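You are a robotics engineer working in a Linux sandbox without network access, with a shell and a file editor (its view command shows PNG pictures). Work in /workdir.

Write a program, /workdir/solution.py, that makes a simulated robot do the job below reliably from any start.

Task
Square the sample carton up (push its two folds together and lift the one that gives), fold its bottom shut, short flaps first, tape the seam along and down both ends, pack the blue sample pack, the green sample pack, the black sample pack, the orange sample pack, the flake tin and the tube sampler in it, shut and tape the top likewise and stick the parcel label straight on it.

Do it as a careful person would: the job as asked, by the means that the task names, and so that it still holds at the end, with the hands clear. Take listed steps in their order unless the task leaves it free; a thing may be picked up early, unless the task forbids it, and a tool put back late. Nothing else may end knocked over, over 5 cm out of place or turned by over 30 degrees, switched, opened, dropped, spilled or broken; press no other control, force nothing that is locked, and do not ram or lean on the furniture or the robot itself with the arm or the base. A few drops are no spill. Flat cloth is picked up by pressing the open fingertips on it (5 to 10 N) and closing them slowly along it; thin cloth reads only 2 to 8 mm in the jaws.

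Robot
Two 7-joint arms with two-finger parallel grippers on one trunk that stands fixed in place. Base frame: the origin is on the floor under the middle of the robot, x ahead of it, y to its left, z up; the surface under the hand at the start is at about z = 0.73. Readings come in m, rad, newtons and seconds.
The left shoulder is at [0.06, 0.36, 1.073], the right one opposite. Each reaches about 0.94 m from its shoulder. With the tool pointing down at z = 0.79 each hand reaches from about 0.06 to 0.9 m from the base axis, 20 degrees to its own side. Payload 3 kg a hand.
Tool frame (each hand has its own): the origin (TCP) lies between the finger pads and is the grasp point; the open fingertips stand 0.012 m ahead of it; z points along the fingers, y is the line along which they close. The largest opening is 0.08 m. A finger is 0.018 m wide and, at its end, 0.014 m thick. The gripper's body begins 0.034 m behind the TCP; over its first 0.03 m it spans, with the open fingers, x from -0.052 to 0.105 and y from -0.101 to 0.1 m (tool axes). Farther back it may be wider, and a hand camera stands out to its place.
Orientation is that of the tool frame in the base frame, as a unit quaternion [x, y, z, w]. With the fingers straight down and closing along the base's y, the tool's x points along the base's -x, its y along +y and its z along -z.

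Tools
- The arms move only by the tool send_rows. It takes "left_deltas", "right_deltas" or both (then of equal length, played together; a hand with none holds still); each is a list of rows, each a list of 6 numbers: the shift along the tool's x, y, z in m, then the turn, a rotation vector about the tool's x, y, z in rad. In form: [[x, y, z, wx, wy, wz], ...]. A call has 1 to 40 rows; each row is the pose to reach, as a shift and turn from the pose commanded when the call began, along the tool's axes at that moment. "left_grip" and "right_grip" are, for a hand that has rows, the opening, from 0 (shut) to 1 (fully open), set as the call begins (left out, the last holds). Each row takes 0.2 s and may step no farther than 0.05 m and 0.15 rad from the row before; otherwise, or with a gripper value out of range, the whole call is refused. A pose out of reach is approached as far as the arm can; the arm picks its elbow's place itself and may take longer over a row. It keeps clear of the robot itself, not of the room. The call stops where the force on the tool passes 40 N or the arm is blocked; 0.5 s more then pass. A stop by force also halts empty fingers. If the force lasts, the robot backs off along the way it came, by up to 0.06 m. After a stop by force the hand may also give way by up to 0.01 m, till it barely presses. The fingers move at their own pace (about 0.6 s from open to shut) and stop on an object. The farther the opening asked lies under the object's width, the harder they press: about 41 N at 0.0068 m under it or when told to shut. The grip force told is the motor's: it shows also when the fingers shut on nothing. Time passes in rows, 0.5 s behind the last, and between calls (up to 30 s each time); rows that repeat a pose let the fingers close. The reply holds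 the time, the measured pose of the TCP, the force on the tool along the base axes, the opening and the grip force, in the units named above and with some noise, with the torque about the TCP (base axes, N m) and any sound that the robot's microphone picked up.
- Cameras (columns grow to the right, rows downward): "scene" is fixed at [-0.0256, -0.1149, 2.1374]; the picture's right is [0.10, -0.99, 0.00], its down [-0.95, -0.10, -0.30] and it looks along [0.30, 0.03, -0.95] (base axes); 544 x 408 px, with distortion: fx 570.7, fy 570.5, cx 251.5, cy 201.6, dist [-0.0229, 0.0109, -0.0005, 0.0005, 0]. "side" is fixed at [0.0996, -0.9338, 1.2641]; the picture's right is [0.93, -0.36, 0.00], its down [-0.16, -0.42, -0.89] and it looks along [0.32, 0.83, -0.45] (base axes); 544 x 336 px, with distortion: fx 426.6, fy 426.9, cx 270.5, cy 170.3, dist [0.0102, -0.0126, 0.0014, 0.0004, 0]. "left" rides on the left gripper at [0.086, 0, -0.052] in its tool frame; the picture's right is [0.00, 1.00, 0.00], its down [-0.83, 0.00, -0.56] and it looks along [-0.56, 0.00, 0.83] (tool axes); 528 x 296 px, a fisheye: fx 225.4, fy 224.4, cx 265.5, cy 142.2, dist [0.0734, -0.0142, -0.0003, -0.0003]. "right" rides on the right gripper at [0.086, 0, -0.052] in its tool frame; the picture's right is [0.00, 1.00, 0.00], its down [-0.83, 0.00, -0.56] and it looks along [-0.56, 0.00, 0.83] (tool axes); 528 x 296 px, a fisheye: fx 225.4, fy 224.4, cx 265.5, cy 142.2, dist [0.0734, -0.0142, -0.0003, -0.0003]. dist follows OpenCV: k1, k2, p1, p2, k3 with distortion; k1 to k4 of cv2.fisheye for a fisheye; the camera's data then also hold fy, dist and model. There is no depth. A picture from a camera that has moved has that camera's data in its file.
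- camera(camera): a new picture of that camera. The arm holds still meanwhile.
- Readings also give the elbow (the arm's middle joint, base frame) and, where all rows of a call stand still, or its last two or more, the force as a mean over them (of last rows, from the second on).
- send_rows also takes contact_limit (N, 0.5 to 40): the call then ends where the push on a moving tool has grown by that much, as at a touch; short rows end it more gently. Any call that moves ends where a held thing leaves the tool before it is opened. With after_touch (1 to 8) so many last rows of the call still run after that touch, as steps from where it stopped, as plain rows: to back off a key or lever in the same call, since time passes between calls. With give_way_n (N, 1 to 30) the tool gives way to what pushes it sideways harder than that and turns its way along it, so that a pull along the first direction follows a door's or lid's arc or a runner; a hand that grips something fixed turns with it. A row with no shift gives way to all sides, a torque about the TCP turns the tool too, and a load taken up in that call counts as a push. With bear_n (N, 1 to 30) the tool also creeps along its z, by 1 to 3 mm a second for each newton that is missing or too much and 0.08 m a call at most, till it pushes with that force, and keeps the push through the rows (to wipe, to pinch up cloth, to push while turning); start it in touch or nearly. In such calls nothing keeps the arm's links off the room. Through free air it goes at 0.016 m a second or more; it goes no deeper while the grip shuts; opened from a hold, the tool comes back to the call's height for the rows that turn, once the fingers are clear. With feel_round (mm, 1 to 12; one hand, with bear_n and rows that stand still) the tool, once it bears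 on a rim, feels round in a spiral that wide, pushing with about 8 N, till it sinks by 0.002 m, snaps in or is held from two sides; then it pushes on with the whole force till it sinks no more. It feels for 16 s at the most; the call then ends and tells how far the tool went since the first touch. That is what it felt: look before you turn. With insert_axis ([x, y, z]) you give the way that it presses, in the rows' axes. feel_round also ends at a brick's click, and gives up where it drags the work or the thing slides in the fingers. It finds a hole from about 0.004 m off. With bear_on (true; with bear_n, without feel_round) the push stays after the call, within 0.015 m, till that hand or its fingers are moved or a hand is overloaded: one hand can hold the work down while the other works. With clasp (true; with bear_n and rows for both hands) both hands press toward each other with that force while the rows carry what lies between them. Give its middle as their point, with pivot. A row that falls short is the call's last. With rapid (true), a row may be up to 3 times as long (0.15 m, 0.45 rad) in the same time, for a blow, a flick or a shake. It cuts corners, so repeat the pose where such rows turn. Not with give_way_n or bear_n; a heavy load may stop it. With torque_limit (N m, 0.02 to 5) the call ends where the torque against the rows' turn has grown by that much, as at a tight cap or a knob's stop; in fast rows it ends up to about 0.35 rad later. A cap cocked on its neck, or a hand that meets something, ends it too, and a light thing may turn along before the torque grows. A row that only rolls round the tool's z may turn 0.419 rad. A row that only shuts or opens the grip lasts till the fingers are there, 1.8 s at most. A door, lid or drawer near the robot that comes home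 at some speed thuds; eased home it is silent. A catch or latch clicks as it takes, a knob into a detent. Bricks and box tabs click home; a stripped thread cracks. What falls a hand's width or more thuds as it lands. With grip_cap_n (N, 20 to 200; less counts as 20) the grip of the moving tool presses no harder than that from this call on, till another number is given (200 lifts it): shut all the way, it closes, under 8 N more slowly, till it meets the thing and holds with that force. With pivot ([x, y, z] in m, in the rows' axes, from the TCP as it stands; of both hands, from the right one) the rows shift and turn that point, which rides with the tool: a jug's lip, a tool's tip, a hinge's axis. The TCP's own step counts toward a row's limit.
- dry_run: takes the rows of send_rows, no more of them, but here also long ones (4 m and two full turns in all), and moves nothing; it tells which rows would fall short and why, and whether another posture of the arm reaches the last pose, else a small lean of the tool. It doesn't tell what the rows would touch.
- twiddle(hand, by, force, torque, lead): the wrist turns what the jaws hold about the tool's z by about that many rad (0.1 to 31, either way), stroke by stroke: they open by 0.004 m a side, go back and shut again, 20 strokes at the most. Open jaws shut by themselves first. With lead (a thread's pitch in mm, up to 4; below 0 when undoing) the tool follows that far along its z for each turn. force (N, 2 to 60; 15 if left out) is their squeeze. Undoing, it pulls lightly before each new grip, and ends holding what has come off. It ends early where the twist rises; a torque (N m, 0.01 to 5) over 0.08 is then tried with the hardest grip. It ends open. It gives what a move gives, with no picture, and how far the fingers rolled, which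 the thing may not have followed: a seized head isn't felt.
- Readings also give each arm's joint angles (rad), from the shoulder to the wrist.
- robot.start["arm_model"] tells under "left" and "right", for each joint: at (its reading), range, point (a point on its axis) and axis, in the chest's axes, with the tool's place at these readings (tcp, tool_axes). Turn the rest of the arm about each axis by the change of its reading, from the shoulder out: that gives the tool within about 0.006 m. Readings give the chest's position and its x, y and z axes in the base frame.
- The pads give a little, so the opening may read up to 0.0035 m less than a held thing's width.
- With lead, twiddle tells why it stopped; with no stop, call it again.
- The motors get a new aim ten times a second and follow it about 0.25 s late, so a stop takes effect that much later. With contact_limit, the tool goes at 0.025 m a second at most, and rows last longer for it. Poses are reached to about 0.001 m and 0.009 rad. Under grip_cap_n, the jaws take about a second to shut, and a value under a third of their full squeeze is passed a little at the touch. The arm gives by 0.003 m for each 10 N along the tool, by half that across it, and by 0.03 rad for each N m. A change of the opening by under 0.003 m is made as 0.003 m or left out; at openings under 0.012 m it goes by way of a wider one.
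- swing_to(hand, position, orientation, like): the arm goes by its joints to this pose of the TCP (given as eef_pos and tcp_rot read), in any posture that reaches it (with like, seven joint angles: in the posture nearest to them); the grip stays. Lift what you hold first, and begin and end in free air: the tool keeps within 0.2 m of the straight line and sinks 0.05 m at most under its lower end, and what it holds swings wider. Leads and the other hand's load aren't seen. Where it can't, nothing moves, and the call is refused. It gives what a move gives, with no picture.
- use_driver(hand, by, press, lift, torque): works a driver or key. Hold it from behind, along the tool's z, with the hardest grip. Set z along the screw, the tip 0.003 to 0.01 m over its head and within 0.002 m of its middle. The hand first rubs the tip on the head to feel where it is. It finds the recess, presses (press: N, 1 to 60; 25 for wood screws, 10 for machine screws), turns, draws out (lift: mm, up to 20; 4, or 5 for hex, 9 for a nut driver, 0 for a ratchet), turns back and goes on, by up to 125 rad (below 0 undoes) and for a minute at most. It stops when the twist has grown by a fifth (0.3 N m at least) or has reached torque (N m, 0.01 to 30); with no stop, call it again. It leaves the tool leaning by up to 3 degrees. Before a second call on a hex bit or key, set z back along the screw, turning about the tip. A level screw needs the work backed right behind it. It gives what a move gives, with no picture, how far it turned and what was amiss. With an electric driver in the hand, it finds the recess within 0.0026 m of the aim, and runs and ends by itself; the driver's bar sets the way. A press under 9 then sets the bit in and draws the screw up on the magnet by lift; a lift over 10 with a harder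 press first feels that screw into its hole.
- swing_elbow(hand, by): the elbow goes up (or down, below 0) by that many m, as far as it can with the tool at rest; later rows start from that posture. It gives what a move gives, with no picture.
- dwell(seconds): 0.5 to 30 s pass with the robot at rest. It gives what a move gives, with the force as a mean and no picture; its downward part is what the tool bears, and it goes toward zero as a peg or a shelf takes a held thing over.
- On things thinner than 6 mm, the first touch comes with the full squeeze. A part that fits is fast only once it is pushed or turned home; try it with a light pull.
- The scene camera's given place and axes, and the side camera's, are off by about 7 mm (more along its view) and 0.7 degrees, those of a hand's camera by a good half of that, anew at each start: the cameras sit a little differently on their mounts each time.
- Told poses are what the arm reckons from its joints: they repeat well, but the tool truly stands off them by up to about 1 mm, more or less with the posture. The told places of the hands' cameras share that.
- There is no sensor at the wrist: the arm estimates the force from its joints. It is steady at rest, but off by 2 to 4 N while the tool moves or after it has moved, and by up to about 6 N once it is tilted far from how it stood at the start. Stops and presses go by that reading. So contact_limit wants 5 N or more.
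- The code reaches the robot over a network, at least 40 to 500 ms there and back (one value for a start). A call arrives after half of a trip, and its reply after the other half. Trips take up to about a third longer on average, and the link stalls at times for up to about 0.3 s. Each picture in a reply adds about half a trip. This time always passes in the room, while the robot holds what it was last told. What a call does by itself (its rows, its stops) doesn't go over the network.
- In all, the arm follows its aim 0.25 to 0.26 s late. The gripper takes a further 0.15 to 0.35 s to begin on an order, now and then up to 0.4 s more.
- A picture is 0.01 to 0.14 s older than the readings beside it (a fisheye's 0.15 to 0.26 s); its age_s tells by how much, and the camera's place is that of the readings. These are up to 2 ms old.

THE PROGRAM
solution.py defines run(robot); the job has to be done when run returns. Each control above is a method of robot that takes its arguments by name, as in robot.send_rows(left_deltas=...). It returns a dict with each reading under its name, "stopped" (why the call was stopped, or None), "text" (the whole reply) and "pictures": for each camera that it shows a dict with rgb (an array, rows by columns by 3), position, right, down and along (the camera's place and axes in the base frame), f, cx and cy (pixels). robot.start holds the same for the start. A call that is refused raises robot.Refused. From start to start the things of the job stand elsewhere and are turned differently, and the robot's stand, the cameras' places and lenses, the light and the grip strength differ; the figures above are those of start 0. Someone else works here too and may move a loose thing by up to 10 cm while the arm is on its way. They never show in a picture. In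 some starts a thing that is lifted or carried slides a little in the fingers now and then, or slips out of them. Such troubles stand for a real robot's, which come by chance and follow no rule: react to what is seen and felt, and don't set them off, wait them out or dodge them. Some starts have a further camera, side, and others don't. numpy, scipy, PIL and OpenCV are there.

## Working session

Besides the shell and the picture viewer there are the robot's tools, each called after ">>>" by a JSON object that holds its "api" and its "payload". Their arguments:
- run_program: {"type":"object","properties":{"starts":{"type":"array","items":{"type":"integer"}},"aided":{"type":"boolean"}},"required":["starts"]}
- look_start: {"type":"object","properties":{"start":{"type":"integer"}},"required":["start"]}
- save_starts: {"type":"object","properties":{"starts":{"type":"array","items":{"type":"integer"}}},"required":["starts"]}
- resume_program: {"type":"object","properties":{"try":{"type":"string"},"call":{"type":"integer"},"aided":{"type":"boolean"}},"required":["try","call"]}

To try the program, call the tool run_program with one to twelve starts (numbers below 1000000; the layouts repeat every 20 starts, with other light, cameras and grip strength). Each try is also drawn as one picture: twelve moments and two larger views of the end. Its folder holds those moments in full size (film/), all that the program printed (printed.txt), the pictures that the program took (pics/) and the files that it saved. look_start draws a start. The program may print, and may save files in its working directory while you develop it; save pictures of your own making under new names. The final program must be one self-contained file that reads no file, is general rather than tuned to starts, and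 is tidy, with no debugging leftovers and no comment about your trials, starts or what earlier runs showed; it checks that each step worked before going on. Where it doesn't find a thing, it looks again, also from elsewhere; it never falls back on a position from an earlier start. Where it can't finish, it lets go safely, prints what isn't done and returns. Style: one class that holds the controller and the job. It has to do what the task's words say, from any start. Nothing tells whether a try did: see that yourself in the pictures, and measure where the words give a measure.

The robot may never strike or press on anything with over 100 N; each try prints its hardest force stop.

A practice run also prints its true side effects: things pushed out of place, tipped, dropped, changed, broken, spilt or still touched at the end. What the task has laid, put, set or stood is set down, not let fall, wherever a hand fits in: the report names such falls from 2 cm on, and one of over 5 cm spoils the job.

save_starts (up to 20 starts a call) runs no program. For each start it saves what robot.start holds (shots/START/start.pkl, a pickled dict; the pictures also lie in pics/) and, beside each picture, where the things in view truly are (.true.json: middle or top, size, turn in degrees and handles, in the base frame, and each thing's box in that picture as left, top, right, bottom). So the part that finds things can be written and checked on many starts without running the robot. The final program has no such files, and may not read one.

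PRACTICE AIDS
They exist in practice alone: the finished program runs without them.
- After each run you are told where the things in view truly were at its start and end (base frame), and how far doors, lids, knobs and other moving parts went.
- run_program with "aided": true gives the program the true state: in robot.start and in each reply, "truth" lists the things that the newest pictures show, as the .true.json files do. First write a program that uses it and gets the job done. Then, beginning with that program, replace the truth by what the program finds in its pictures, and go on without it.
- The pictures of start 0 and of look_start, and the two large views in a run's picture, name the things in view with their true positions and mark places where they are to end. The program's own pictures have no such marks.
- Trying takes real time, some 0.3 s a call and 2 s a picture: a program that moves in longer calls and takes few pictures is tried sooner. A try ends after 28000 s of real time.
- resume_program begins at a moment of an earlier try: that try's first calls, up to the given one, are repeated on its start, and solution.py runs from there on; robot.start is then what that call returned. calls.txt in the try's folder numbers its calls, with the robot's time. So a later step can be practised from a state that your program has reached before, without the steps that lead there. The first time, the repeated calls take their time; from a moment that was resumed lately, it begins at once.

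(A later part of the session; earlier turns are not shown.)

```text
truly, parts that move: sample carton back wall turns from 90 (shut) to 0 (open) degrees: 178 at the start, 45 to 178 on the way, 90.3 at the end; sample carton back top flap turns from 90 (shut) to 0 (open) degrees: 0 at the start, -101.8 to 90.9 on the way, 90.1 at the end; sample carton back bottom flap turns from 90 (shut) to 0 (open) degrees: 0 at the start, -104 to 90.3 on the way, 90 at the end; sample carton front top flap turns from 90 (shut) to 0 (open) degrees: 0 at the start, -103.2 to 90.3 on the way, 90.1 at the end; sample carton left wall turns from 90 (shut) to 0 (open) degrees: 2 at the start, 2 to 135 on the way, 89.7 at the end; sample carton left top flap turns from 90 (shut) to 0 (open) degrees: 0 at the start, -99.1 to 99.2 on the way, 89.8 at the end; sample carton left bottom flap turns from 90 (shut) to 0 (open) degrees: 0 at the start, 0 to 133.8 on the way, 89.7 at the end; sample carton front bottom flap turns from 90 (shut) to 0 (open) degrees: 0 at the start, -103.5 to 90.3 on the way, 90 at the end
Trouble in packing the black sample pack: stopped in row 5 (left hand): the held thing left the tool; the commanded pose is now the measured one
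done: call 554 t=1264

start 140: the program ran to its end; ended at 1502 s after 637 calls; force stops 2, the hardest at 40 N; side effects: none; picture: runs/089_start140/film.png
truly, at the start (base frame, m): sample carton middle [0.381, 0.001, 0.732], turned -91.0 degrees; sample pack middle [0.251, 0.193, 0.752], turned -1.0 degrees; sample carton inside top [0.336, 0.002, 0.813], turned -91.0 degrees; sample pack middle [0.339, 0.192, 0.752], turned -1.0 degrees; sample pack middle [0.427, 0.191, 0.752], turned -1.0 degrees; sample pack middle [0.515, 0.19, 0.752], turned -1.0 degrees; flake tin middle [0.304, 0.314, 0.753], turned -91.0 degrees; tube sampler middle [0.454, 0.313, 0.757], turned -91.0 degrees; parcel label middle [0.423, -0.515, 0.805], turned -90.0 degrees; sample carton back top flap middle [0.47, -0.16, 0.741], turned to 0.0 degrees (shut 90.0, open 0.0); carton leaflet middle [0.714, -0.033, 0.863], turned -82.0 degrees; sample carton back wall middle [0.378, -0.159, 0.741], turned to 178.0 degrees (shut 90.0, open 0.0); sample carton front top flap middle [0.472, 0.0, 0.732], turned to 0.0 degrees (shut 90.0, open 0.0); sample carton right wall middle [0.378, -0.194, 0.735], turned to 2.0 degrees (shut 90.0, open 0.0); sample carton left top flap middle [0.469, 0.035, 0.738], turned to 0.0 degrees (shut 90.0, open 0.0); sample carton left wall middle [0.382, 0.036, 0.738], turned to 2.0 degrees (shut 90.0, open 0.0)
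truly, at the end (base frame, m): sample carton middle [0.35, 0.04, 0.782], turned 34.0 degrees; sample pack middle [0.439, 0.005, 0.749], turned 34.0 degrees; sample carton inside top [0.396, -0.028, 0.738], turned 34.0 degrees; sample pack middle [0.367, -0.045, 0.748], turned 34.0 degrees; sample pack middle [0.439, 0.005, 0.772], turned 33.0 degrees; sample pack middle [0.371, -0.043, 0.771], turned 33.0 degrees; flake tin middle [0.43, -0.002, 0.795], turned -147.0 degrees; tube sampler middle [0.376, -0.04, 0.798], turned -148.0 degrees; parcel label middle [0.415, -0.06, 0.835], turned -56.0 degrees; sample carton left top flap middle [0.332, -0.07, 0.829], turned to 89.8 degrees (shut 90.0, open 0.0); sample carton front top flap middle [0.373, 0.006, 0.833], turned to 90.1 degrees (shut 90.0, open 0.0); sample carton back top flap middle [0.419, -0.062, 0.833], turned to 90.1 degrees (shut 90.0, open 0.0); sample carton right top flap middle [0.459, 0.014, 0.829], turned to 89.8 degrees (shut 90.0, open 0.0); sample carton left wall middle [0.299, -0.093, 0.782], turned to 89.8 degrees (shut 90.0, open 0.0); sample carton back wall middle [0.441, -0.096, 0.782], turned to 90.2 degrees (shut 90.0, open 0.0); sample carton right wall middle [0.493, 0.037, 0.782], turned to 89.8 degrees (shut 90.0, open 0.0)
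truly, parts that move: sample carton back top flap turns from 90 (shut) to 0 (open) degrees: 0 at the start, -102.2 to 90.8 on the way, 90.1 at the end; sample carton back wall turns from 90 (shut) to 0 (open) degrees: 178 at the start, 45 to 178 on the way, 90.2 at the end; sample carton front top flap turns from 90 (shut) to 0 (open) degrees: 0 at the start, -102.8 to 90.3 on the way, 90.1 at the end; sample carton right wall turns from 90 (shut) to 0 (open) degrees: 2 at the start, 2 to 135 on the way, 89.8 at the end; sample carton left top flap turns from 90 (shut) to 0 (open) degrees: 0 at the start, -99.5 to 97.3 on the way, 89.8 at the end; sample carton left wall turns from 90 (shut) to 0 (open) degrees: 2 at the start, 2 to 135 on the way, 89.8 at the end; sample carton left bottom flap turns from 90 (shut) to 0 (open) degrees: 0 at the start, 0 to 133.9 on the way, 89.7 at the end; sample carton right bottom flap turns from 90 (shut) to 0 (open) degrees: -0 at the start, -0 to 132.8 on the way, 89.7 at the end
Trouble in squaring the carton up: stopped in row 2 (left hand): the force on the tool passed its limit at 40 N (the readings are from after the stop); the commanded pose is now the measured one
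Trouble in squaring the carton up: stopped in row 2 (left hand): the force on the tool passed its limit at 40 N (the readings are from after the stop); the commanded pose is now the measured one
Trouble in taping the top: a pose was out of reach
done: call 637 t=1501

start 142: the program ran to its end; ended at 1609 s after 711 calls; force stops 2, the hardest at 40 N; side effects: wj gun is still touched; picture: runs/089_start142/film.png
truly, at the start (base frame, m): sample carton middle [0.38, 0.0, 0.732], turned -90.0 degrees; sample pack middle [0.266, 0.194, 0.752], turned 2.0 degrees; sample carton inside top [0.335, 0.0, 0.813], turned -90.0 degrees; sample pack middle [0.354, 0.197, 0.752], turned 2.0 degrees; sample pack middle [0.442, 0.201, 0.752], turned 2.0 degrees; sample pack middle [0.53, 0.204, 0.752], turned 2.0 degrees; flake tin middle [0.313, 0.318, 0.753], turned -88.0 degrees; tube sampler middle [0.463, 0.324, 0.757], turned -88.0 degrees; parcel label middle [0.447, -0.512, 0.805], turned -93.0 degrees; sample carton front top flap middle [0.471, 0.0, 0.732], turned to 0.0 degrees (shut 90.0, open 0.0); sample carton left top flap middle [0.467, 0.035, 0.738], turned to 0.0 degrees (shut 90.0, open 0.0); sample carton back top flap middle [0.471, -0.16, 0.741], turned to 0.0 degrees (shut 90.0, open 0.0); sample carton left wall middle [0.38, 0.035, 0.738], turned to 2.0 degrees (shut 90.0, open 0.0); sample carton back wall middle [0.38, -0.16, 0.741], turned to 178.0 degrees (shut 90.0, open 0.0); sample carton front bottom flap middle [0.289, 0.0, 0.732], turned to 0.0 degrees (shut 90.0, open 0.0); sample carton left bottom flap middle [0.293, 0.035, 0.738], turned to 0.0 degrees (shut 90.0, open 0.0)
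truly, at the end (base frame, m): sample carton middle [0.392, -0.055, 0.782], turned 175.0 degrees; sample pack middle [0.453, 0.023, 0.749], turned -5.0 degrees; sample carton inside top [0.399, 0.027, 0.738], turned 175.0 degrees; sample pack middle [0.369, 0.033, 0.748], turned -5.0 degrees; sample pack middle [0.45, 0.027, 0.772], turned -5.0 degrees; sample pack middle [0.356, 0.03, 0.771], turned -5.0 degrees; flake tin middle [0.439, 0.031, 0.795], turned 175.0 degrees; tube sampler middle [0.355, 0.033, 0.799], turned 174.0 degrees; parcel label middle [0.447, -0.512, 0.805], turned -93.0 degrees; red tape gun middle [0.268, 0.043, 0.98], turned -1.0 degrees; sample carton right top flap middle [0.323, 0.034, 0.829], turned to 90.0 degrees (shut 90.0, open 0.0); sample carton right wall middle [0.282, 0.037, 0.782], turned to 89.9 degrees (shut 90.0, open 0.0); sample carton back top flap middle [0.402, 0.068, 0.833], turned to 90.0 degrees (shut 90.0, open 0.0); sample carton front top flap middle [0.395, -0.014, 0.833], turned to 90.2 degrees (shut 90.0, open 0.0); sample carton back wall middle [0.406, 0.108, 0.782], turned to 90.1 degrees (shut 90.0, open 0.0); sample carton left top flap middle [0.475, 0.02, 0.829], turned to 90.0 degrees (shut 90.0, open 0.0)
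truly, parts that move: sample carton front top flap turns from 90 (shut) to 0 (open) degrees: 0 at the start, -102.5 to 90.8 on the way, 90.2 at the end; sample carton left top flap turns from 90 (shut) to 0 (open) degrees: 0 at the start, -97.8 to 105.8 on the way, 90 at the end; sample carton back top flap turns from 90 (shut) to 0 (open) degrees: 0 at the start, -103.7 to 90.3 on the way, 90 at the end; sample carton left wall turns from 90 (shut) to 0 (open) degrees: 2 at the start, 2 to 135 on the way, 89.9 at the end; sample carton back wall turns from 90 (shut) to 0 (open) degrees: 178 at the start, 45 to 178 on the way, 90.1 at the end; sample carton front bottom flap turns from 90 (shut) to 0 (open) degrees: 0 at the start, -105.7 to 90.3 on the way, 90 at the end; sample carton left bottom flap turns from 90 (shut) to 0 (open) degrees: 0 at the start, 0 to 133.3 on the way, 89.7 at the end; sample carton right bottom flap turns from 90 (shut) to 0 (open) degrees: -0 at the start, -0.1 to 134.3 on the way, 89.7 at the end
Trouble in squaring the carton up: something lies beside a fold
Trouble in squaring the carton up: stopped in row 3 (right hand): the force on the tool passed its limit at 40 N (the readings are from after the stop); the commanded pose is now the measured one
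Trouble in squaring the carton up: something lies beside a fold
Trouble in squaring the carton up: something lies beside a fold
Trouble in standing it up: the carton has been moved
Trouble in taping the bottom: stopped in row 18 (right hand): the force on the tool passed its limit at 40 N (the readings are from after the stop); the commanded pose is now the measured one
Trouble in taping the top: a pose was out of reach
CRASH SystemExit('too many troubles') [('attempt', 2071), ('attempt', 2038), ('back_off', 2075)]
FAILED 17 taping the top call 711

start 144: the program ran to its end; ended at 1180 s after 508 calls; force stops 0; side effects: none; picture: runs/089_start144/film.png
truly, at the start (base frame, m): sample pack middle [0.309, 0.193, 0.752], turned 3.0 degrees; sample carton inside top [0.518, -0.08, 0.813], turned 178.0 degrees; sample pack middle [0.396, 0.198, 0.752], turned 3.0 degrees; sample pack middle [0.484, 0.203, 0.752], turned 3.0 degrees; sample pack middle [0.572, 0.208, 0.752], turned 3.0 degrees; flake tin middle [0.354, 0.317, 0.753], turned -87.0 degrees; tube sampler middle [0.503, 0.326, 0.757], turned -87.0 degrees; parcel label middle [0.439, -0.508, 0.805], turned -93.0 degrees; sample carton left wall middle [0.551, -0.126, 0.738], turned to 2.0 degrees (shut 90.0, open 0.0); sample carton left top flap middle [0.548, -0.214, 0.738], turned to 0.0 degrees (shut 90.0, open 0.0); sample board middle [0.437, 0.252, 0.735], turned -87.0 degrees; carton leaflet middle [0.777, 0.061, 0.863], turned -93.0 degrees; sample carton front top flap middle [0.513, -0.216, 0.732], turned to 0.0 degrees (shut 90.0, open 0.0); sample carton left bottom flap middle [0.554, -0.039, 0.738], turned to 0.0 degrees (shut 90.0, open 0.0); muslin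 middle [0.613, 0.49, 0.752], its own corners [[0.62, 0.526, 0.731], [0.713, 0.522, 0.75], [0.549, 0.49, 0.772], [0.479, 0.506, 0.735]], 20% lying open; sample carton front bottom flap middle [0.52, -0.034, 0.732], turned to 0.0 degrees (shut 90.0, open 0.0)
truly, at the end (base frame, m): sample carton middle [0.449, -0.015, 0.782], turned 25.0 degrees; sample pack middle [0.542, -0.058, 0.749], turned 25.0 degrees; sample carton inside top [0.483, -0.089, 0.738], turned 25.0 degrees; sample pack middle [0.455, -0.099, 0.748], turned 26.0 degrees; sample pack middle [0.533, -0.065, 0.772], turned 23.0 degrees; sample pack middle [0.465, -0.099, 0.77], turned 27.0 degrees; flake tin middle [0.522, -0.066, 0.795], turned -156.0 degrees; tube sampler middle [0.47, -0.093, 0.797], turned -155.0 degrees; parcel label middle [0.508, -0.119, 0.835], turned -65.0 degrees; sample carton front top flap middle [0.466, -0.052, 0.833], turned to 90.1 degrees (shut 90.0, open 0.0); sample carton left top flap middle [0.415, -0.12, 0.829], turned to 89.8 degrees (shut 90.0, open 0.0); sample carton back top flap middle [0.503, -0.126, 0.833], turned to 90.1 degrees (shut 90.0, open 0.0); sample carton right top flap middle [0.554, -0.057, 0.829], turned to 89.8 degrees (shut 90.0, open 0.0); sample carton left wall middle [0.378, -0.138, 0.782], turned to 89.1 degrees (shut 90.0, open 0.0); sample carton back wall middle [0.52, -0.162, 0.782], turned to 90.9 degrees (shut 90.0, open 0.0); red tape gun middle [0.452, -0.316, 0.759], turned 2.0 degrees
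truly, parts that move: sample carton left wall turns from 90 (shut) to 0 (open) degrees: 2 at the start, 2 to 135 on the way, 89.1 at the end; sample carton left top flap turns from 90 (shut) to 0 (open) degrees: 0 at the start, -100.2 to 99.3 on the way, 89.8 at the end; sample carton front top flap turns from 90 (shut) to 0 (open) degrees: 0 at the start, -103 to 90.3 on the way, 90.1 at the end; sample carton left bottom flap turns from 90 (shut) to 0 (open) degrees: 0 at the start, 0 to 132.9 on the way, 89.7 at the end; sample carton front bottom flap turns from 90 (shut) to 0 (open) degrees: 0 at the start, -103.9 to 90.3 on the way, 90 at the end; sample carton back bottom flap turns from 90 (shut) to 0 (open) degrees: 0 at the start, -103.9 to 90.3 on the way, 90 at the end; sample carton back top flap turns from 90 (shut) to 0 (open) degrees: 0 at the start, -101.9 to 90.8 on the way, 90.1 at the end; sample carton right bottom flap turns from 90 (shut) to 0 (open) degrees: -0 at the start, -0.1 to 135.2 on the way, 89.7 at the end
done: call 508 t=1179

start 145: the program ran to its end; ended at 1669 s after 774 calls; force stops 0; side effects: none; picture: runs/089_start145/film.png
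truly, at the start (base frame, m): sample carton middle [0.396, -0.05, 0.732], turned -84.0 degrees; sample pack middle [0.249, 0.154, 0.752], turned 2.0 degrees; sample carton inside top [0.352, -0.055, 0.813], turned -84.0 degrees; sample pack middle [0.337, 0.157, 0.752], turned 2.0 degrees; sample pack middle [0.425, 0.16, 0.752], turned 2.0 degrees; sample pack middle [0.513, 0.163, 0.752], turned 2.0 degrees; flake tin middle [0.297, 0.278, 0.753], turned -88.0 degrees; tube sampler middle [0.447, 0.283, 0.757], turned -88.0 degrees; parcel label middle [0.43, -0.56, 0.805], turned -88.0 degrees; sample board middle [0.379, 0.211, 0.735], turned -88.0 degrees; muslin middle [0.563, 0.44, 0.752], its own corners [[0.57, 0.476, 0.731], [0.663, 0.472, 0.75], [0.499, 0.44, 0.772], [0.429, 0.456, 0.735]], 20% lying open; sample carton back top flap middle [0.504, -0.199, 0.741], turned to 0.0 degrees (shut 90.0, open 0.0); carton leaflet middle [0.697, -0.02, 0.863], turned -87.0 degrees; sample carton left top flap middle [0.479, -0.006, 0.738], turned to 0.0 degrees (shut 90.0, open 0.0); sample carton back wall middle [0.413, -0.209, 0.741], turned to 178.0 degrees (shut 90.0, open 0.0); sample carton front top flap middle [0.487, -0.04, 0.732], turned to 0.0 degrees (shut 90.0, open 0.0)
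truly, at the end (base frame, m): sample carton middle [0.431, -0.138, 0.782], turned -148.0 degrees; sample pack middle [0.343, -0.099, 0.749], turned -147.0 degrees; sample carton inside top [0.388, -0.068, 0.738], turned -148.0 degrees; sample pack middle [0.425, -0.051, 0.749], turned -147.0 degrees; sample pack middle [0.341, -0.097, 0.772], turned -149.0 degrees; sample pack middle [0.425, -0.049, 0.772], turned -147.0 degrees; flake tin middle [0.352, -0.094, 0.795], turned 32.0 degrees; tube sampler middle [0.425, -0.049, 0.8], turned 33.0 degrees; parcel label middle [0.361, -0.03, 0.835], turned 122.0 degrees; sample carton right top flap middle [0.323, -0.109, 0.829], turned to 89.9 degrees (shut 90.0, open 0.0); sample carton back top flap middle [0.365, -0.034, 0.833], turned to 90.1 degrees (shut 90.0, open 0.0); sample carton front top flap middle [0.409, -0.103, 0.833], turned to 90.1 degrees (shut 90.0, open 0.0); sample carton left top flap middle [0.452, -0.028, 0.829], turned to 89.9 degrees (shut 90.0, open 0.0); sample carton back wall middle [0.344, 0.001, 0.782], turned to 90.1 degrees (shut 90.0, open 0.0); sample carton right wall middle [0.289, -0.131, 0.782], turned to 89.9 degrees (shut 90.0, open 0.0); sample carton left wall middle [0.486, -0.006, 0.782], turned to 89.9 degrees (shut 90.0, open 0.0)
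truly, parts that move: sample carton back top flap turns from 90 (shut) to 0 (open) degrees: 0 at the start, -103 to 90.8 on the way, 90.1 at the end; sample carton left top flap turns from 90 (shut) to 0 (open) degrees: 0 at the start, -99.7 to 97.7 on the way, 89.9 at the end; sample carton back wall turns from 90 (shut) to 0 (open) degrees: 178 at the start, 45 to 178 on the way, 90.1 at the end; sample carton front top flap turns from 90 (shut) to 0 (open) degrees: 0 at the start, -102.7 to 90.3 on the way, 90.1 at the end; sample carton left wall turns from 90 (shut) to 0 (open) degrees: 2 at the start, 2 to 135 on the way, 89.9 at the end; sample carton right bottom flap turns from 90 (shut) to 0 (open) degrees: -0 at the start, -0.1 to 133.6 on the way, 89.7 at the end; sample carton right wall turns from 90 (shut) to 0 (open) degrees: 2 at the start, 2 to 135 on the way, 89.9 at the end; sample carton left bottom flap turns from 90 (shut) to 0 (open) degrees: 0 at the start, 0 to 133.9 on the way, 89.7 at the end
Trouble in taping the top: a pose was out of reach
Trouble in taping the top: a pose was out of reach
done: call 774 t=1669

start 148: the program ran to its end; ended at 1191 s after 515 calls; force stops 1, the hardest at 40 N; side effects: none; picture: runs/089_start148/film.png
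truly, at the start (base frame, m): sample carton middle [0.394, -0.003, 0.732], turned -78.0 degrees; sample pack middle [0.248, 0.223, 0.752], turned -1.0 degrees; sample carton inside top [0.351, -0.013, 0.813], turned -78.0 degrees; sample pack middle [0.336, 0.221, 0.752], turned -1.0 degrees; sample pack middle [0.424, 0.219, 0.752], turned -1.0 degrees; sample pack middle [0.512, 0.217, 0.752], turned -1.0 degrees; flake tin middle [0.303, 0.344, 0.753], turned -91.0 degrees; tube sampler middle [0.453, 0.34, 0.757], turned -91.0 degrees; parcel label middle [0.431, -0.507, 0.805], turned -92.0 degrees; sample board middle [0.381, 0.272, 0.735], turned -91.0 degrees; sample carton back top flap middle [0.517, -0.141, 0.741], turned to 0.0 degrees (shut 90.0, open 0.0); sample carton right top flap middle [0.52, -0.176, 0.735], turned to -0.0 degrees (shut 90.0, open 0.0); sample carton back wall middle [0.427, -0.16, 0.741], turned to 178.0 degrees (shut 90.0, open 0.0); carton leaflet middle [0.725, 0.002, 0.863], turned -77.0 degrees; muslin middle [0.563, 0.49, 0.752], its own corners [[0.57, 0.526, 0.731], [0.663, 0.522, 0.75], [0.499, 0.49, 0.772], [0.429, 0.506, 0.735]], 20% lying open; sample carton front top flap middle [0.484, 0.015, 0.732], turned to 0.0 degrees (shut 90.0, open 0.0)
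truly, at the end (base frame, m): sample carton middle [0.398, 0.005, 0.782], turned 30.0 degrees; sample pack middle [0.487, -0.036, 0.749], turned 30.0 degrees; sample carton inside top [0.439, -0.065, 0.738], turned 30.0 degrees; sample pack middle [0.409, -0.078, 0.748], turned 31.0 degrees; sample pack middle [0.487, -0.04, 0.772], turned 30.0 degrees; sample pack middle [0.417, -0.076, 0.77], turned 31.0 degrees; flake tin middle [0.478, -0.041, 0.795], turned -151.0 degrees; tube sampler middle [0.427, -0.071, 0.797], turned -149.0 degrees; parcel label middle [0.464, -0.102, 0.835], turned -60.0 degrees; sample carton front top flap middle [0.418, -0.03, 0.833], turned to 90.1 degrees (shut 90.0, open 0.0); sample carton left top flap middle [0.373, -0.103, 0.829], turned to 89.8 degrees (shut 90.0, open 0.0); sample carton back top flap middle [0.46, -0.1, 0.833], turned to 90.1 degrees (shut 90.0, open 0.0); sample carton right top flap middle [0.505, -0.027, 0.829], turned to 89.8 degrees (shut 90.0, open 0.0); sample carton left wall middle [0.338, -0.123, 0.782], turned to 89.4 degrees (shut 90.0, open 0.0); sample carton back wall middle [0.481, -0.136, 0.782], turned to 90.6 degrees (shut 90.0, open 0.0); sample carton right wall middle [0.541, -0.007, 0.782], turned to 89.4 degrees (shut 90.0, open 0.0)
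truly, parts that move: sample carton back top flap turns from 90 (shut) to 0 (open) degrees: 0 at the start, -100.8 to 90.8 on the way, 90.1 at the end; sample carton right top flap turns from 90 (shut) to 0 (open) degrees: -0 at the start, -96.7 to 100.6 on the way, 89.8 at the end; sample carton back wall turns from 90 (shut) to 0 (open) degrees: 178 at the start, 45 to 178 on the way, 90.6 at the end; sample carton front top flap turns from 90 (shut) to 0 (open) degrees: 0 at the start, -103.8 to 90.3 on the way, 90.1 at the end; sample carton left top flap turns from 90 (shut) to 0 (open) degrees: 0 at the start, -100.4 to 99.1 on the way, 89.8 at the end; sample carton right bottom flap turns from 90 (shut) to 0 (open) degrees: -0 at the start, -0 to 135.3 on the way, 89.7 at the end; sample carton left wall turns from 90 (shut) to 0 (open) degrees: 2 at the start, 2 to 135 on the way, 89.4 at the end; sample carton right wall turns from 90 (shut) to 0 (open) degrees: 2 at the start, 2 to 135 on the way, 89.4 at the end
Trouble in shutting the top: stopped in row 25 (left hand): the force on the tool passed its limit at 40 N (the readings are from after the stop); the commanded pose is now the measured one
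done: call 515 t=1190

start 149: the program ran to its end; ended at 1294 s after 523 calls; force stops 1, the hardest at 40 N; side effects: none; picture: runs/089_start149/film.png
truly, at the start (base frame, m): sample carton middle [0.627, 0.044, 0.732], turned -91.0 degrees; sample pack middle [0.517, 0.25, 0.752], turned 1.0 degrees; sample carton inside top [0.582, 0.044, 0.813], turned -91.0 degrees; sample pack middle [0.605, 0.252, 0.752], turned 1.0 degrees; sample pack middle [0.693, 0.253, 0.752], turned 1.0 degrees; sample pack middle [0.781, 0.255, 0.752], turned 1.0 degrees; flake tin middle [0.567, 0.373, 0.753], turned -89.0 degrees; tube sampler middle [0.717, 0.376, 0.757], turned -89.0 degrees; parcel label middle [0.656, -0.461, 0.805], turned -94.0 degrees; sample carton back bottom flap middle [0.533, -0.115, 0.741], turned to 0.0 degrees (shut 90.0, open 0.0); sample board middle [0.648, 0.304, 0.735], turned -89.0 degrees; sample carton right bottom flap middle [0.537, -0.15, 0.735], turned to -0.0 degrees (shut 90.0, open 0.0); sample carton front bottom flap middle [0.535, 0.045, 0.732], turned to 0.0 degrees (shut 90.0, open 0.0); sample carton back wall middle [0.625, -0.116, 0.741], turned to 178.0 degrees (shut 90.0, open 0.0); sample carton left bottom flap middle [0.54, 0.08, 0.738], turned to 0.0 degrees (shut 90.0, open 0.0); sample carton right wall middle [0.624, -0.151, 0.735], turned to 2.0 degrees (shut 90.0, open 0.0)
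truly, at the end (base frame, m): sample carton middle [0.587, 0.052, 0.782], turned -16.0 degrees; sample pack middle [0.615, -0.041, 0.749], turned -16.0 degrees; sample carton inside top [0.565, -0.027, 0.738], turned -16.0 degrees; sample pack middle [0.526, -0.017, 0.749], turned -15.0 degrees; sample pack middle [0.617, -0.042, 0.772], turned -15.0 degrees; sample pack middle [0.532, -0.014, 0.771], turned -16.0 degrees; flake tin middle [0.604, -0.037, 0.795], turned 164.0 degrees; tube sampler middle [0.522, -0.015, 0.8], turned 164.0 degrees; parcel label middle [0.552, -0.062, 0.835], turned 74.0 degrees; sample carton back top flap middle [0.554, -0.066, 0.833], turned to 90.1 degrees (shut 90.0, open 0.0); sample carton left top flap middle [0.492, -0.006, 0.829], turned to 89.8 degrees (shut 90.0, open 0.0); sample carton front top flap middle [0.576, 0.013, 0.833], turned to 90.1 degrees (shut 90.0, open 0.0); sample carton back wall middle [0.543, -0.105, 0.782], turned to 90.1 degrees (shut 90.0, open 0.0); sample carton right top flap middle [0.638, -0.047, 0.829], turned to 89.8 degrees (shut 90.0, open 0.0); sample carton left wall middle [0.453, 0.005, 0.782], turned to 89.9 degrees (shut 90.0, open 0.0); sample carton back bottom flap middle [0.554, -0.066, 0.732], turned to 90.0 degrees (shut 90.0, open 0.0)
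truly, parts that move: sample carton back bottom flap turns from 90 (shut) to 0 (open) degrees: 0 at the start, -103.5 to 90.3 on the way, 90 at the end; sample carton right bottom flap turns from 90 (shut) to 0 (open) degrees: -0 at the start, -0 to 133.9 on the way, 89.7 at the end; sample carton front bottom flap turns from 90 (shut) to 0 (open) degrees: 0 at the start, -104.1 to 90.3 on the way, 90 at the end; sample carton back wall turns from 90 (shut) to 0 (open) degrees: 178 at the start, 45 to 178 on the way, 90.1 at the end; sample carton left bottom flap turns from 90 (shut) to 0 (open) degrees: 0 at the start, 0 to 132 on the way, 89.7 at the end; sample carton right wall turns from 90 (shut) to 0 (open) degrees: 2 at the start, 2 to 135 on the way, 89.9 at the end; sample carton left wall turns from 90 (shut) to 0 (open) degrees: 2 at the start, 2 to 135 on the way, 89.9 at the end; sample carton left top flap turns from 90 (shut) to 0 (open) degrees: 0 at the start, -99.6 to 96 on the way, 89.8 at the end
Trouble in squaring the carton up: stopped in row 8 (right hand): the force on the tool passed its limit at 40 N (the readings are from after the stop); the commanded pose is now the measured one
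Trouble in taping the top: stopped in row 4 (right hand): the held thing left the tool; the commanded pose is now the measured one
done: call 523 t=1292

start 154: the program ran to its end; ended at 498 s after 222 calls; force stops 7, the hardest at 41 N; side effects: wj label feed is still touched; picture: runs/089_start154/film.png
truly, at the start (base frame, m): sample carton middle [0.43, 0.05, 0.732], turned -90.0 degrees; sample pack middle [0.299, 0.242, 0.752], turned 2.0 degrees; sample carton inside top [0.385, 0.05, 0.813], turned -90.0 degrees; sample pack middle [0.386, 0.244, 0.752], turned 2.0 degrees; sample pack middle [0.474, 0.247, 0.752], turned 2.0 degrees; sample pack middle [0.562, 0.25, 0.752], turned 2.0 degrees; flake tin middle [0.346, 0.365, 0.753], turned -88.0 degrees; tube sampler middle [0.496, 0.37, 0.757], turned -88.0 degrees; parcel label middle [0.454, -0.453, 0.805], turned -89.0 degrees; sample board middle [0.429, 0.298, 0.735], turned -88.0 degrees; carton leaflet middle [0.771, 0.033, 0.863], turned -97.0 degrees; sample carton back top flap middle [0.521, -0.11, 0.741], turned to 0.0 degrees (shut 90.0, open 0.0); sample carton front top flap middle [0.521, 0.05, 0.732], turned to 0.0 degrees (shut 90.0, open 0.0); sample carton left top flap middle [0.517, 0.085, 0.738], turned to 0.0 degrees (shut 90.0, open 0.0); sample carton back wall middle [0.43, -0.11, 0.741], turned to 178.0 degrees (shut 90.0, open 0.0); sample carton left wall middle [0.43, 0.085, 0.738], turned to 2.0 degrees (shut 90.0, open 0.0)
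truly, at the end (base frame, m): sample carton middle [0.402, 0.076, 0.861], turned -140.0 degrees; sample pack middle [0.299, 0.242, 0.752], turned 2.0 degrees; sample carton inside top [0.454, 0.013, 0.906], turned -140.0 degrees; sample pack middle [0.386, 0.244, 0.752], turned 2.0 degrees; sample pack middle [0.474, 0.247, 0.752], turned 2.0 degrees; sample pack middle [0.562, 0.25, 0.752], turned 2.0 degrees; flake tin middle [0.346, 0.365, 0.753], turned -88.0 degrees; tube sampler middle [0.496, 0.37, 0.757], turned -88.0 degrees; parcel label middle [0.454, -0.454, 0.805], turned -89.0 degrees; red tape gun middle [0.487, -0.279, 0.759], turned 6.0 degrees; label feeder middle [0.48, -0.453, 0.767], turned -89.0 degrees; sample carton right top flap middle [0.364, -0.061, 0.774], turned to 0.0 degrees (shut 90.0, open 0.0); sample carton back top flap middle [0.507, -0.05, 0.77], turned to -0.6 degrees (shut 90.0, open 0.0); sample carton right wall middle [0.364, -0.061, 0.861], turned to 90.0 degrees (shut 90.0, open 0.0); sample carton back wall middle [0.506, -0.05, 0.861], turned to 90.0 degrees (shut 90.0, open 0.0); filter flannel middle [0.725, -0.403, 0.75], its own corners [[0.713, -0.408, 0.731], [0.648, -0.49, 0.74], [0.678, -0.491, 0.771], [0.848, -0.341, 0.731]], 26% lying open
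truly, parts that move: sample carton back top flap turns from 90 (shut) to 0 (open) degrees: 0 at the start, -0.6 to 0.4 on the way, -0.6 at the end; sample carton front top flap turns from 90 (shut) to 0 (open) degrees: 0 at the start, 0 to 0.6 on the way, 0.2 at the end; sample carton left top flap turns from 90 (shut) to 0 (open) degrees: 0 at the start, 0 to 0 on the way, -0 at the end; sample carton back wall turns from 90 (shut) to 0 (open) degrees: 178 at the start, 45 to 178 on the way, 90 at the end; sample carton left wall turns from 90 (shut) to 0 (open) degrees: 2 at the start, 2 to 135 on the way, 90 at the end; sample carton left bottom flap turns from 90 (shut) to 0 (open) degrees: 0 at the start, 0 to 133 on the way, 87 at the end; sample carton right wall turns from 90 (shut) to 0 (open) degrees: 2 at the start, 2 to 135 on the way, 90 at the end; sample carton right bottom flap turns from 90 (shut) to 0 (open) degrees: -0 at the start, -0 to 133.1 on the way, 87 at the end
Trouble in squaring the carton up: stopped in row 2 (left hand): the force on the tool passed its limit at 40 N (the readings are from after the stop); the commanded pose is now the measured one
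Trouble in taping the bottom: the tape gun was not caught
Trouble in taping the bottom: the tape gun was not caught
Trouble in taping the bottom: the tape gun was not caught
Trouble in taping the bottom: the tape gun was not caught
Trouble in taping the bottom: the tape gun was not caught
Trouble in taping the bottom: the tape gun was not caught
CRASH SystemExit('too many troubles') [('attempt', 2071), ('attempt', 2038), ('back_off', 2075)]
FAILED 6 taping the bottom call 222

start 155: the program ran to its end; ended at 517 s after 233 calls; force stops 0; side effects: wj label feed is still touched; picture: runs/089_start155/film.png
truly, at the start (base frame, m): sample carton middle [0.494, 0.11, 0.732], turned -89.0 degrees; sample pack middle [0.361, 0.308, 0.752], turned -2.0 degrees; sample carton inside top [0.449, 0.109, 0.813], turned -89.0 degrees; sample pack middle [0.449, 0.305, 0.752], turned -2.0 degrees; sample pack middle [0.537, 0.303, 0.752], turned -2.0 degrees; sample pack middle [0.625, 0.3, 0.752], turned -2.0 degrees; flake tin middle [0.417, 0.428, 0.753], turned -92.0 degrees; tube sampler middle [0.567, 0.424, 0.757], turned -92.0 degrees; parcel label middle [0.498, -0.411, 0.805], turned -91.0 degrees; sample carton back wall middle [0.495, -0.05, 0.741], turned to 178.0 degrees (shut 90.0, open 0.0); sample carton back top flap middle [0.587, -0.049, 0.741], turned to 0.0 degrees (shut 90.0, open 0.0); sample carton back bottom flap middle [0.404, -0.051, 0.741], turned to 0.0 degrees (shut 90.0, open 0.0); sample board middle [0.495, 0.356, 0.735], turned -92.0 degrees; sample carton front top flap middle [0.585, 0.111, 0.732], turned to 0.0 degrees (shut 90.0, open 0.0); sample carton left wall middle [0.493, 0.145, 0.738], turned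 to 2.0 degrees (shut 90.0, open 0.0); sample carton right bottom flap middle [0.408, -0.086, 0.735], turned to -0.0 degrees (shut 90.0, open 0.0)
truly, at the end (base frame, m): sample carton middle [0.475, 0.119, 0.861], turned -159.0 degrees; sample pack middle [0.361, 0.308, 0.752], turned -2.0 degrees; sample carton inside top [0.504, 0.042, 0.906], turned -159.0 degrees; sample pack middle [0.449, 0.305, 0.752], turned -2.0 degrees; sample pack middle [0.537, 0.303, 0.752], turned -2.0 degrees; sample pack middle [0.625, 0.3, 0.752], turned -2.0 degrees; flake tin middle [0.417, 0.428, 0.753], turned -92.0 degrees; tube sampler middle [0.567, 0.424, 0.757], turned -92.0 degrees; parcel label middle [0.498, -0.411, 0.805], turned -91.0 degrees; red tape gun middle [0.504, -0.234, 0.759], turned -4.0 degrees; label feeder middle [0.524, -0.412, 0.767], turned -91.0 degrees; sample carton back top flap middle [0.532, -0.034, 0.77], turned to 0.8 degrees (shut 90.0, open 0.0); sample carton back wall middle [0.533, -0.035, 0.861], turned to 90.2 degrees (shut 90.0, open 0.0); sample carton right top flap middle [0.395, 0.001, 0.774], turned to -0.0 degrees (shut 90.0, open 0.0); sample carton right wall middle [0.395, 0.001, 0.861], turned to 89.8 degrees (shut 90.0, open 0.0); sample carton right bottom flap middle [0.433, 0.015, 0.911], turned to 86.8 degrees (shut 90.0, open 0.0)
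truly, parts that move: sample carton back wall turns from 90 (shut) to 0 (open) degrees: 178 at the start, 45 to 178 on the way, 90.2 at the end; sample carton back top flap turns from 90 (shut) to 0 (open) degrees: 0 at the start, 0 to 0.8 on the way, 0.8 at the end; sample carton back bottom flap turns from 90 (shut) to 0 (open) degrees: 0 at the start, -102.2 to 87 on the way, 45 at the end; sample carton front top flap turns from 90 (shut) to 0 (open) degrees: 0 at the start, 0 to 0.4 on the way, 0.4 at the end; sample carton left wall turns from 90 (shut) to 0 (open) degrees: 2 at the start, 2 to 135 on the way, 89.8 at the end; sample carton right bottom flap turns from 90 (shut) to 0 (open) degrees: -0 at the start, -0 to 134 on the way, 86.8 at the end; sample carton left bottom flap turns from 90 (shut) to 0 (open) degrees: 0 at the start, 0 to 133.1 on the way, 86.8 at the end; sample carton left top flap turns from 90 (shut) to 0 (open) degrees: 0 at the start, 0 to 0 on the way, -0 at the end
Trouble in standing it up: the carton has been moved
Trouble in taping the bottom: the tape gun was not caught
Trouble in taping the bottom: the tape gun was not caught
Trouble in taping the bottom: the tape gun was not caught
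Trouble in taping the bottom: the tape gun was not caught
Trouble in taping the bottom: the tape gun was not caught
Trouble in taping the bottom: the tape gun was not caught
CRASH SystemExit('too many troubles') [('attempt', 2071), ('attempt', 2038), ('back_off', 2075)]
FAILED 6 taping the bottom call 233

start 158: the program ran to its end; ended at 1018 s after 487 calls; force stops 0; side effects: none; picture: runs/089_start158/film.png
truly, at the start (base frame, m): sample carton middle [0.58, 0.1, 0.732], turned -90.0 degrees; sample pack middle [0.466, 0.293, 0.752], turned 5.0 degrees; sample carton inside top [0.535, 0.1, 0.813], turned -90.0 degrees; sample pack middle [0.553, 0.3, 0.752], turned 5.0 degrees; sample pack middle [0.641, 0.307, 0.752], turned 5.0 degrees; sample pack middle [0.729, 0.314, 0.752], turned 5.0 degrees; flake tin middle [0.508, 0.418, 0.753], turned -85.0 degrees; tube sampler middle [0.657, 0.431, 0.757], turned -85.0 degrees; parcel label middle [0.611, -0.413, 0.805], turned -85.0 degrees; sample carton back top flap middle [0.671, -0.06, 0.741], turned to 0.0 degrees (shut 90.0, open 0.0); sample carton back wall middle [0.58, -0.06, 0.741], turned to 178.0 degrees (shut 90.0, open 0.0); sample carton front top flap middle [0.671, 0.1, 0.732], turned to 0.0 degrees (shut 90.0, open 0.0); sample board middle [0.593, 0.355, 0.735], turned -85.0 degrees; sample carton left top flap middle [0.667, 0.135, 0.738], turned to 0.0 degrees (shut 90.0, open 0.0); carton leaflet middle [0.905, 0.135, 0.863], turned -91.0 degrees; sample carton left wall middle [0.58, 0.135, 0.738], turned to 2.0 degrees (shut 90.0, open 0.0)
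truly, at the end (base frame, m): sample carton middle [0.578, 0.071, 0.782], turned -10.0 degrees; sample pack middle [0.616, -0.014, 0.749], turned -9.0 degrees; sample carton inside top [0.564, -0.009, 0.738], turned -10.0 degrees; sample pack middle [0.532, -0.002, 0.748], turned -10.0 degrees; sample pack middle [0.618, -0.018, 0.772], turned -10.0 degrees; sample pack middle [0.537, -0.003, 0.771], turned -10.0 degrees; flake tin middle [0.613, -0.015, 0.795], turned 171.0 degrees; tube sampler middle [0.54, -0.007, 0.798], turned 170.0 degrees; parcel label middle [0.553, -0.048, 0.835], turned 80.0 degrees; sample carton back top flap middle [0.557, -0.05, 0.833], turned to 90.1 degrees (shut 90.0, open 0.0); sample carton front top flap middle [0.571, 0.031, 0.833], turned to 90.2 degrees (shut 90.0, open 0.0); sample carton left top flap middle [0.489, 0.004, 0.829], turned to 89.9 degrees (shut 90.0, open 0.0); sample carton back wall middle [0.55, -0.09, 0.782], turned to 90.2 degrees (shut 90.0, open 0.0); sample carton right top flap middle [0.639, -0.023, 0.829], turned to 89.9 degrees (shut 90.0, open 0.0); sample carton left wall middle [0.449, 0.011, 0.782], turned to 89.8 degrees (shut 90.0, open 0.0); sample carton left bottom flap middle [0.489, 0.004, 0.735], turned to 89.7 degrees (shut 90.0, open 0.0)
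truly, parts that move: sample carton back top flap turns from 90 (shut) to 0 (open) degrees: 0 at the start, -103.6 to 90.8 on the way, 90.1 at the end; sample carton back wall turns from 90 (shut) to 0 (open) degrees: 178 at the start, 45 to 178 on the way, 90.2 at the end; sample carton front top flap turns from 90 (shut) to 0 (open) degrees: 0 at the start, -102.3 to 90.3 on the way, 90.2 at the end; sample carton left top flap turns from 90 (shut) to 0 (open) degrees: 0 at the start, -100.4 to 97.7 on the way, 89.9 at the end; sample carton left wall turns from 90 (shut) to 0 (open) degrees: 2 at the start, 2 to 135 on the way, 89.8 at the end; sample carton left bottom flap turns from 90 (shut) to 0 (open) degrees: 0 at the start, 0 to 133.2 on the way, 89.7 at the end; sample carton back bottom flap turns from 90 (shut) to 0 (open) degrees: 0 at the start, -103.6 to 90.3 on the way, 90 at the end; sample carton front bottom flap turns from 90 (shut) to 0 (open) degrees: 0 at the start, -104.1 to 90.3 on the way, 90 at the end
Trouble in squaring the carton up: the carton was not under the hand
done: call 487 t=1018
```

```bash
cd /workdir; cat /tmp/simA.txt | tail -30; ls runs | tail -14; wc -l src/*
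```

```text
  6: pitch 17 17
  7: arms 1 a2-h16 glide<approach<begin
  17: pitch 17 17
## 12 ok cpu 77 slides 5
  6: pitch 17 17
  17: pitch 17 17; rank 0.25 work<work<slide_for; rank 0.25 begin<work<work
## 13 ok cpu 57 slides 4
  6: pitch 17 17
  17: pitch 17 17
  18: HELD swing r
## 14 ok cpu 120 slides 6
  1: rank 0.09 begin<drag<make_room
  6: pitch 17 17
  17: pitch 17 17
## 15 ok cpu 57 slides 4
  6: pitch 17 17
  17: pitch 17 17
## 16 ok cpu 53 slides 4
  6: pitch 17 17
  17: pitch 17 17
## 17 ok cpu 56 slides 5
  6: pitch 17 17
  17: pitch 17 17
## 18 ok cpu 50 slides 3
  6: pitch 17 17
  17: pitch 17 17
## 19 ok cpu 48 slides 4
  6: pitch 17 17
  17: pitch 17 17
  18: HELD swing r
088_start132
088_start136
089_start127
089_start132
089_start136
089_start140
089_start142
089_start144
089_start145
089_start148
089_start149
089_start154
089_start155
089_start158
   271 src/p0_head.py
   337 src/p0b_ways.py
   306 src/p1_move.py
   178 src/p2_see.py
   127 src/p3_find.py
   320 src/p4_job.py
   261 src/p4b_tape.py
   184 src/p4c_pack.py
    69 src/p6_run.py
  2053 total
```

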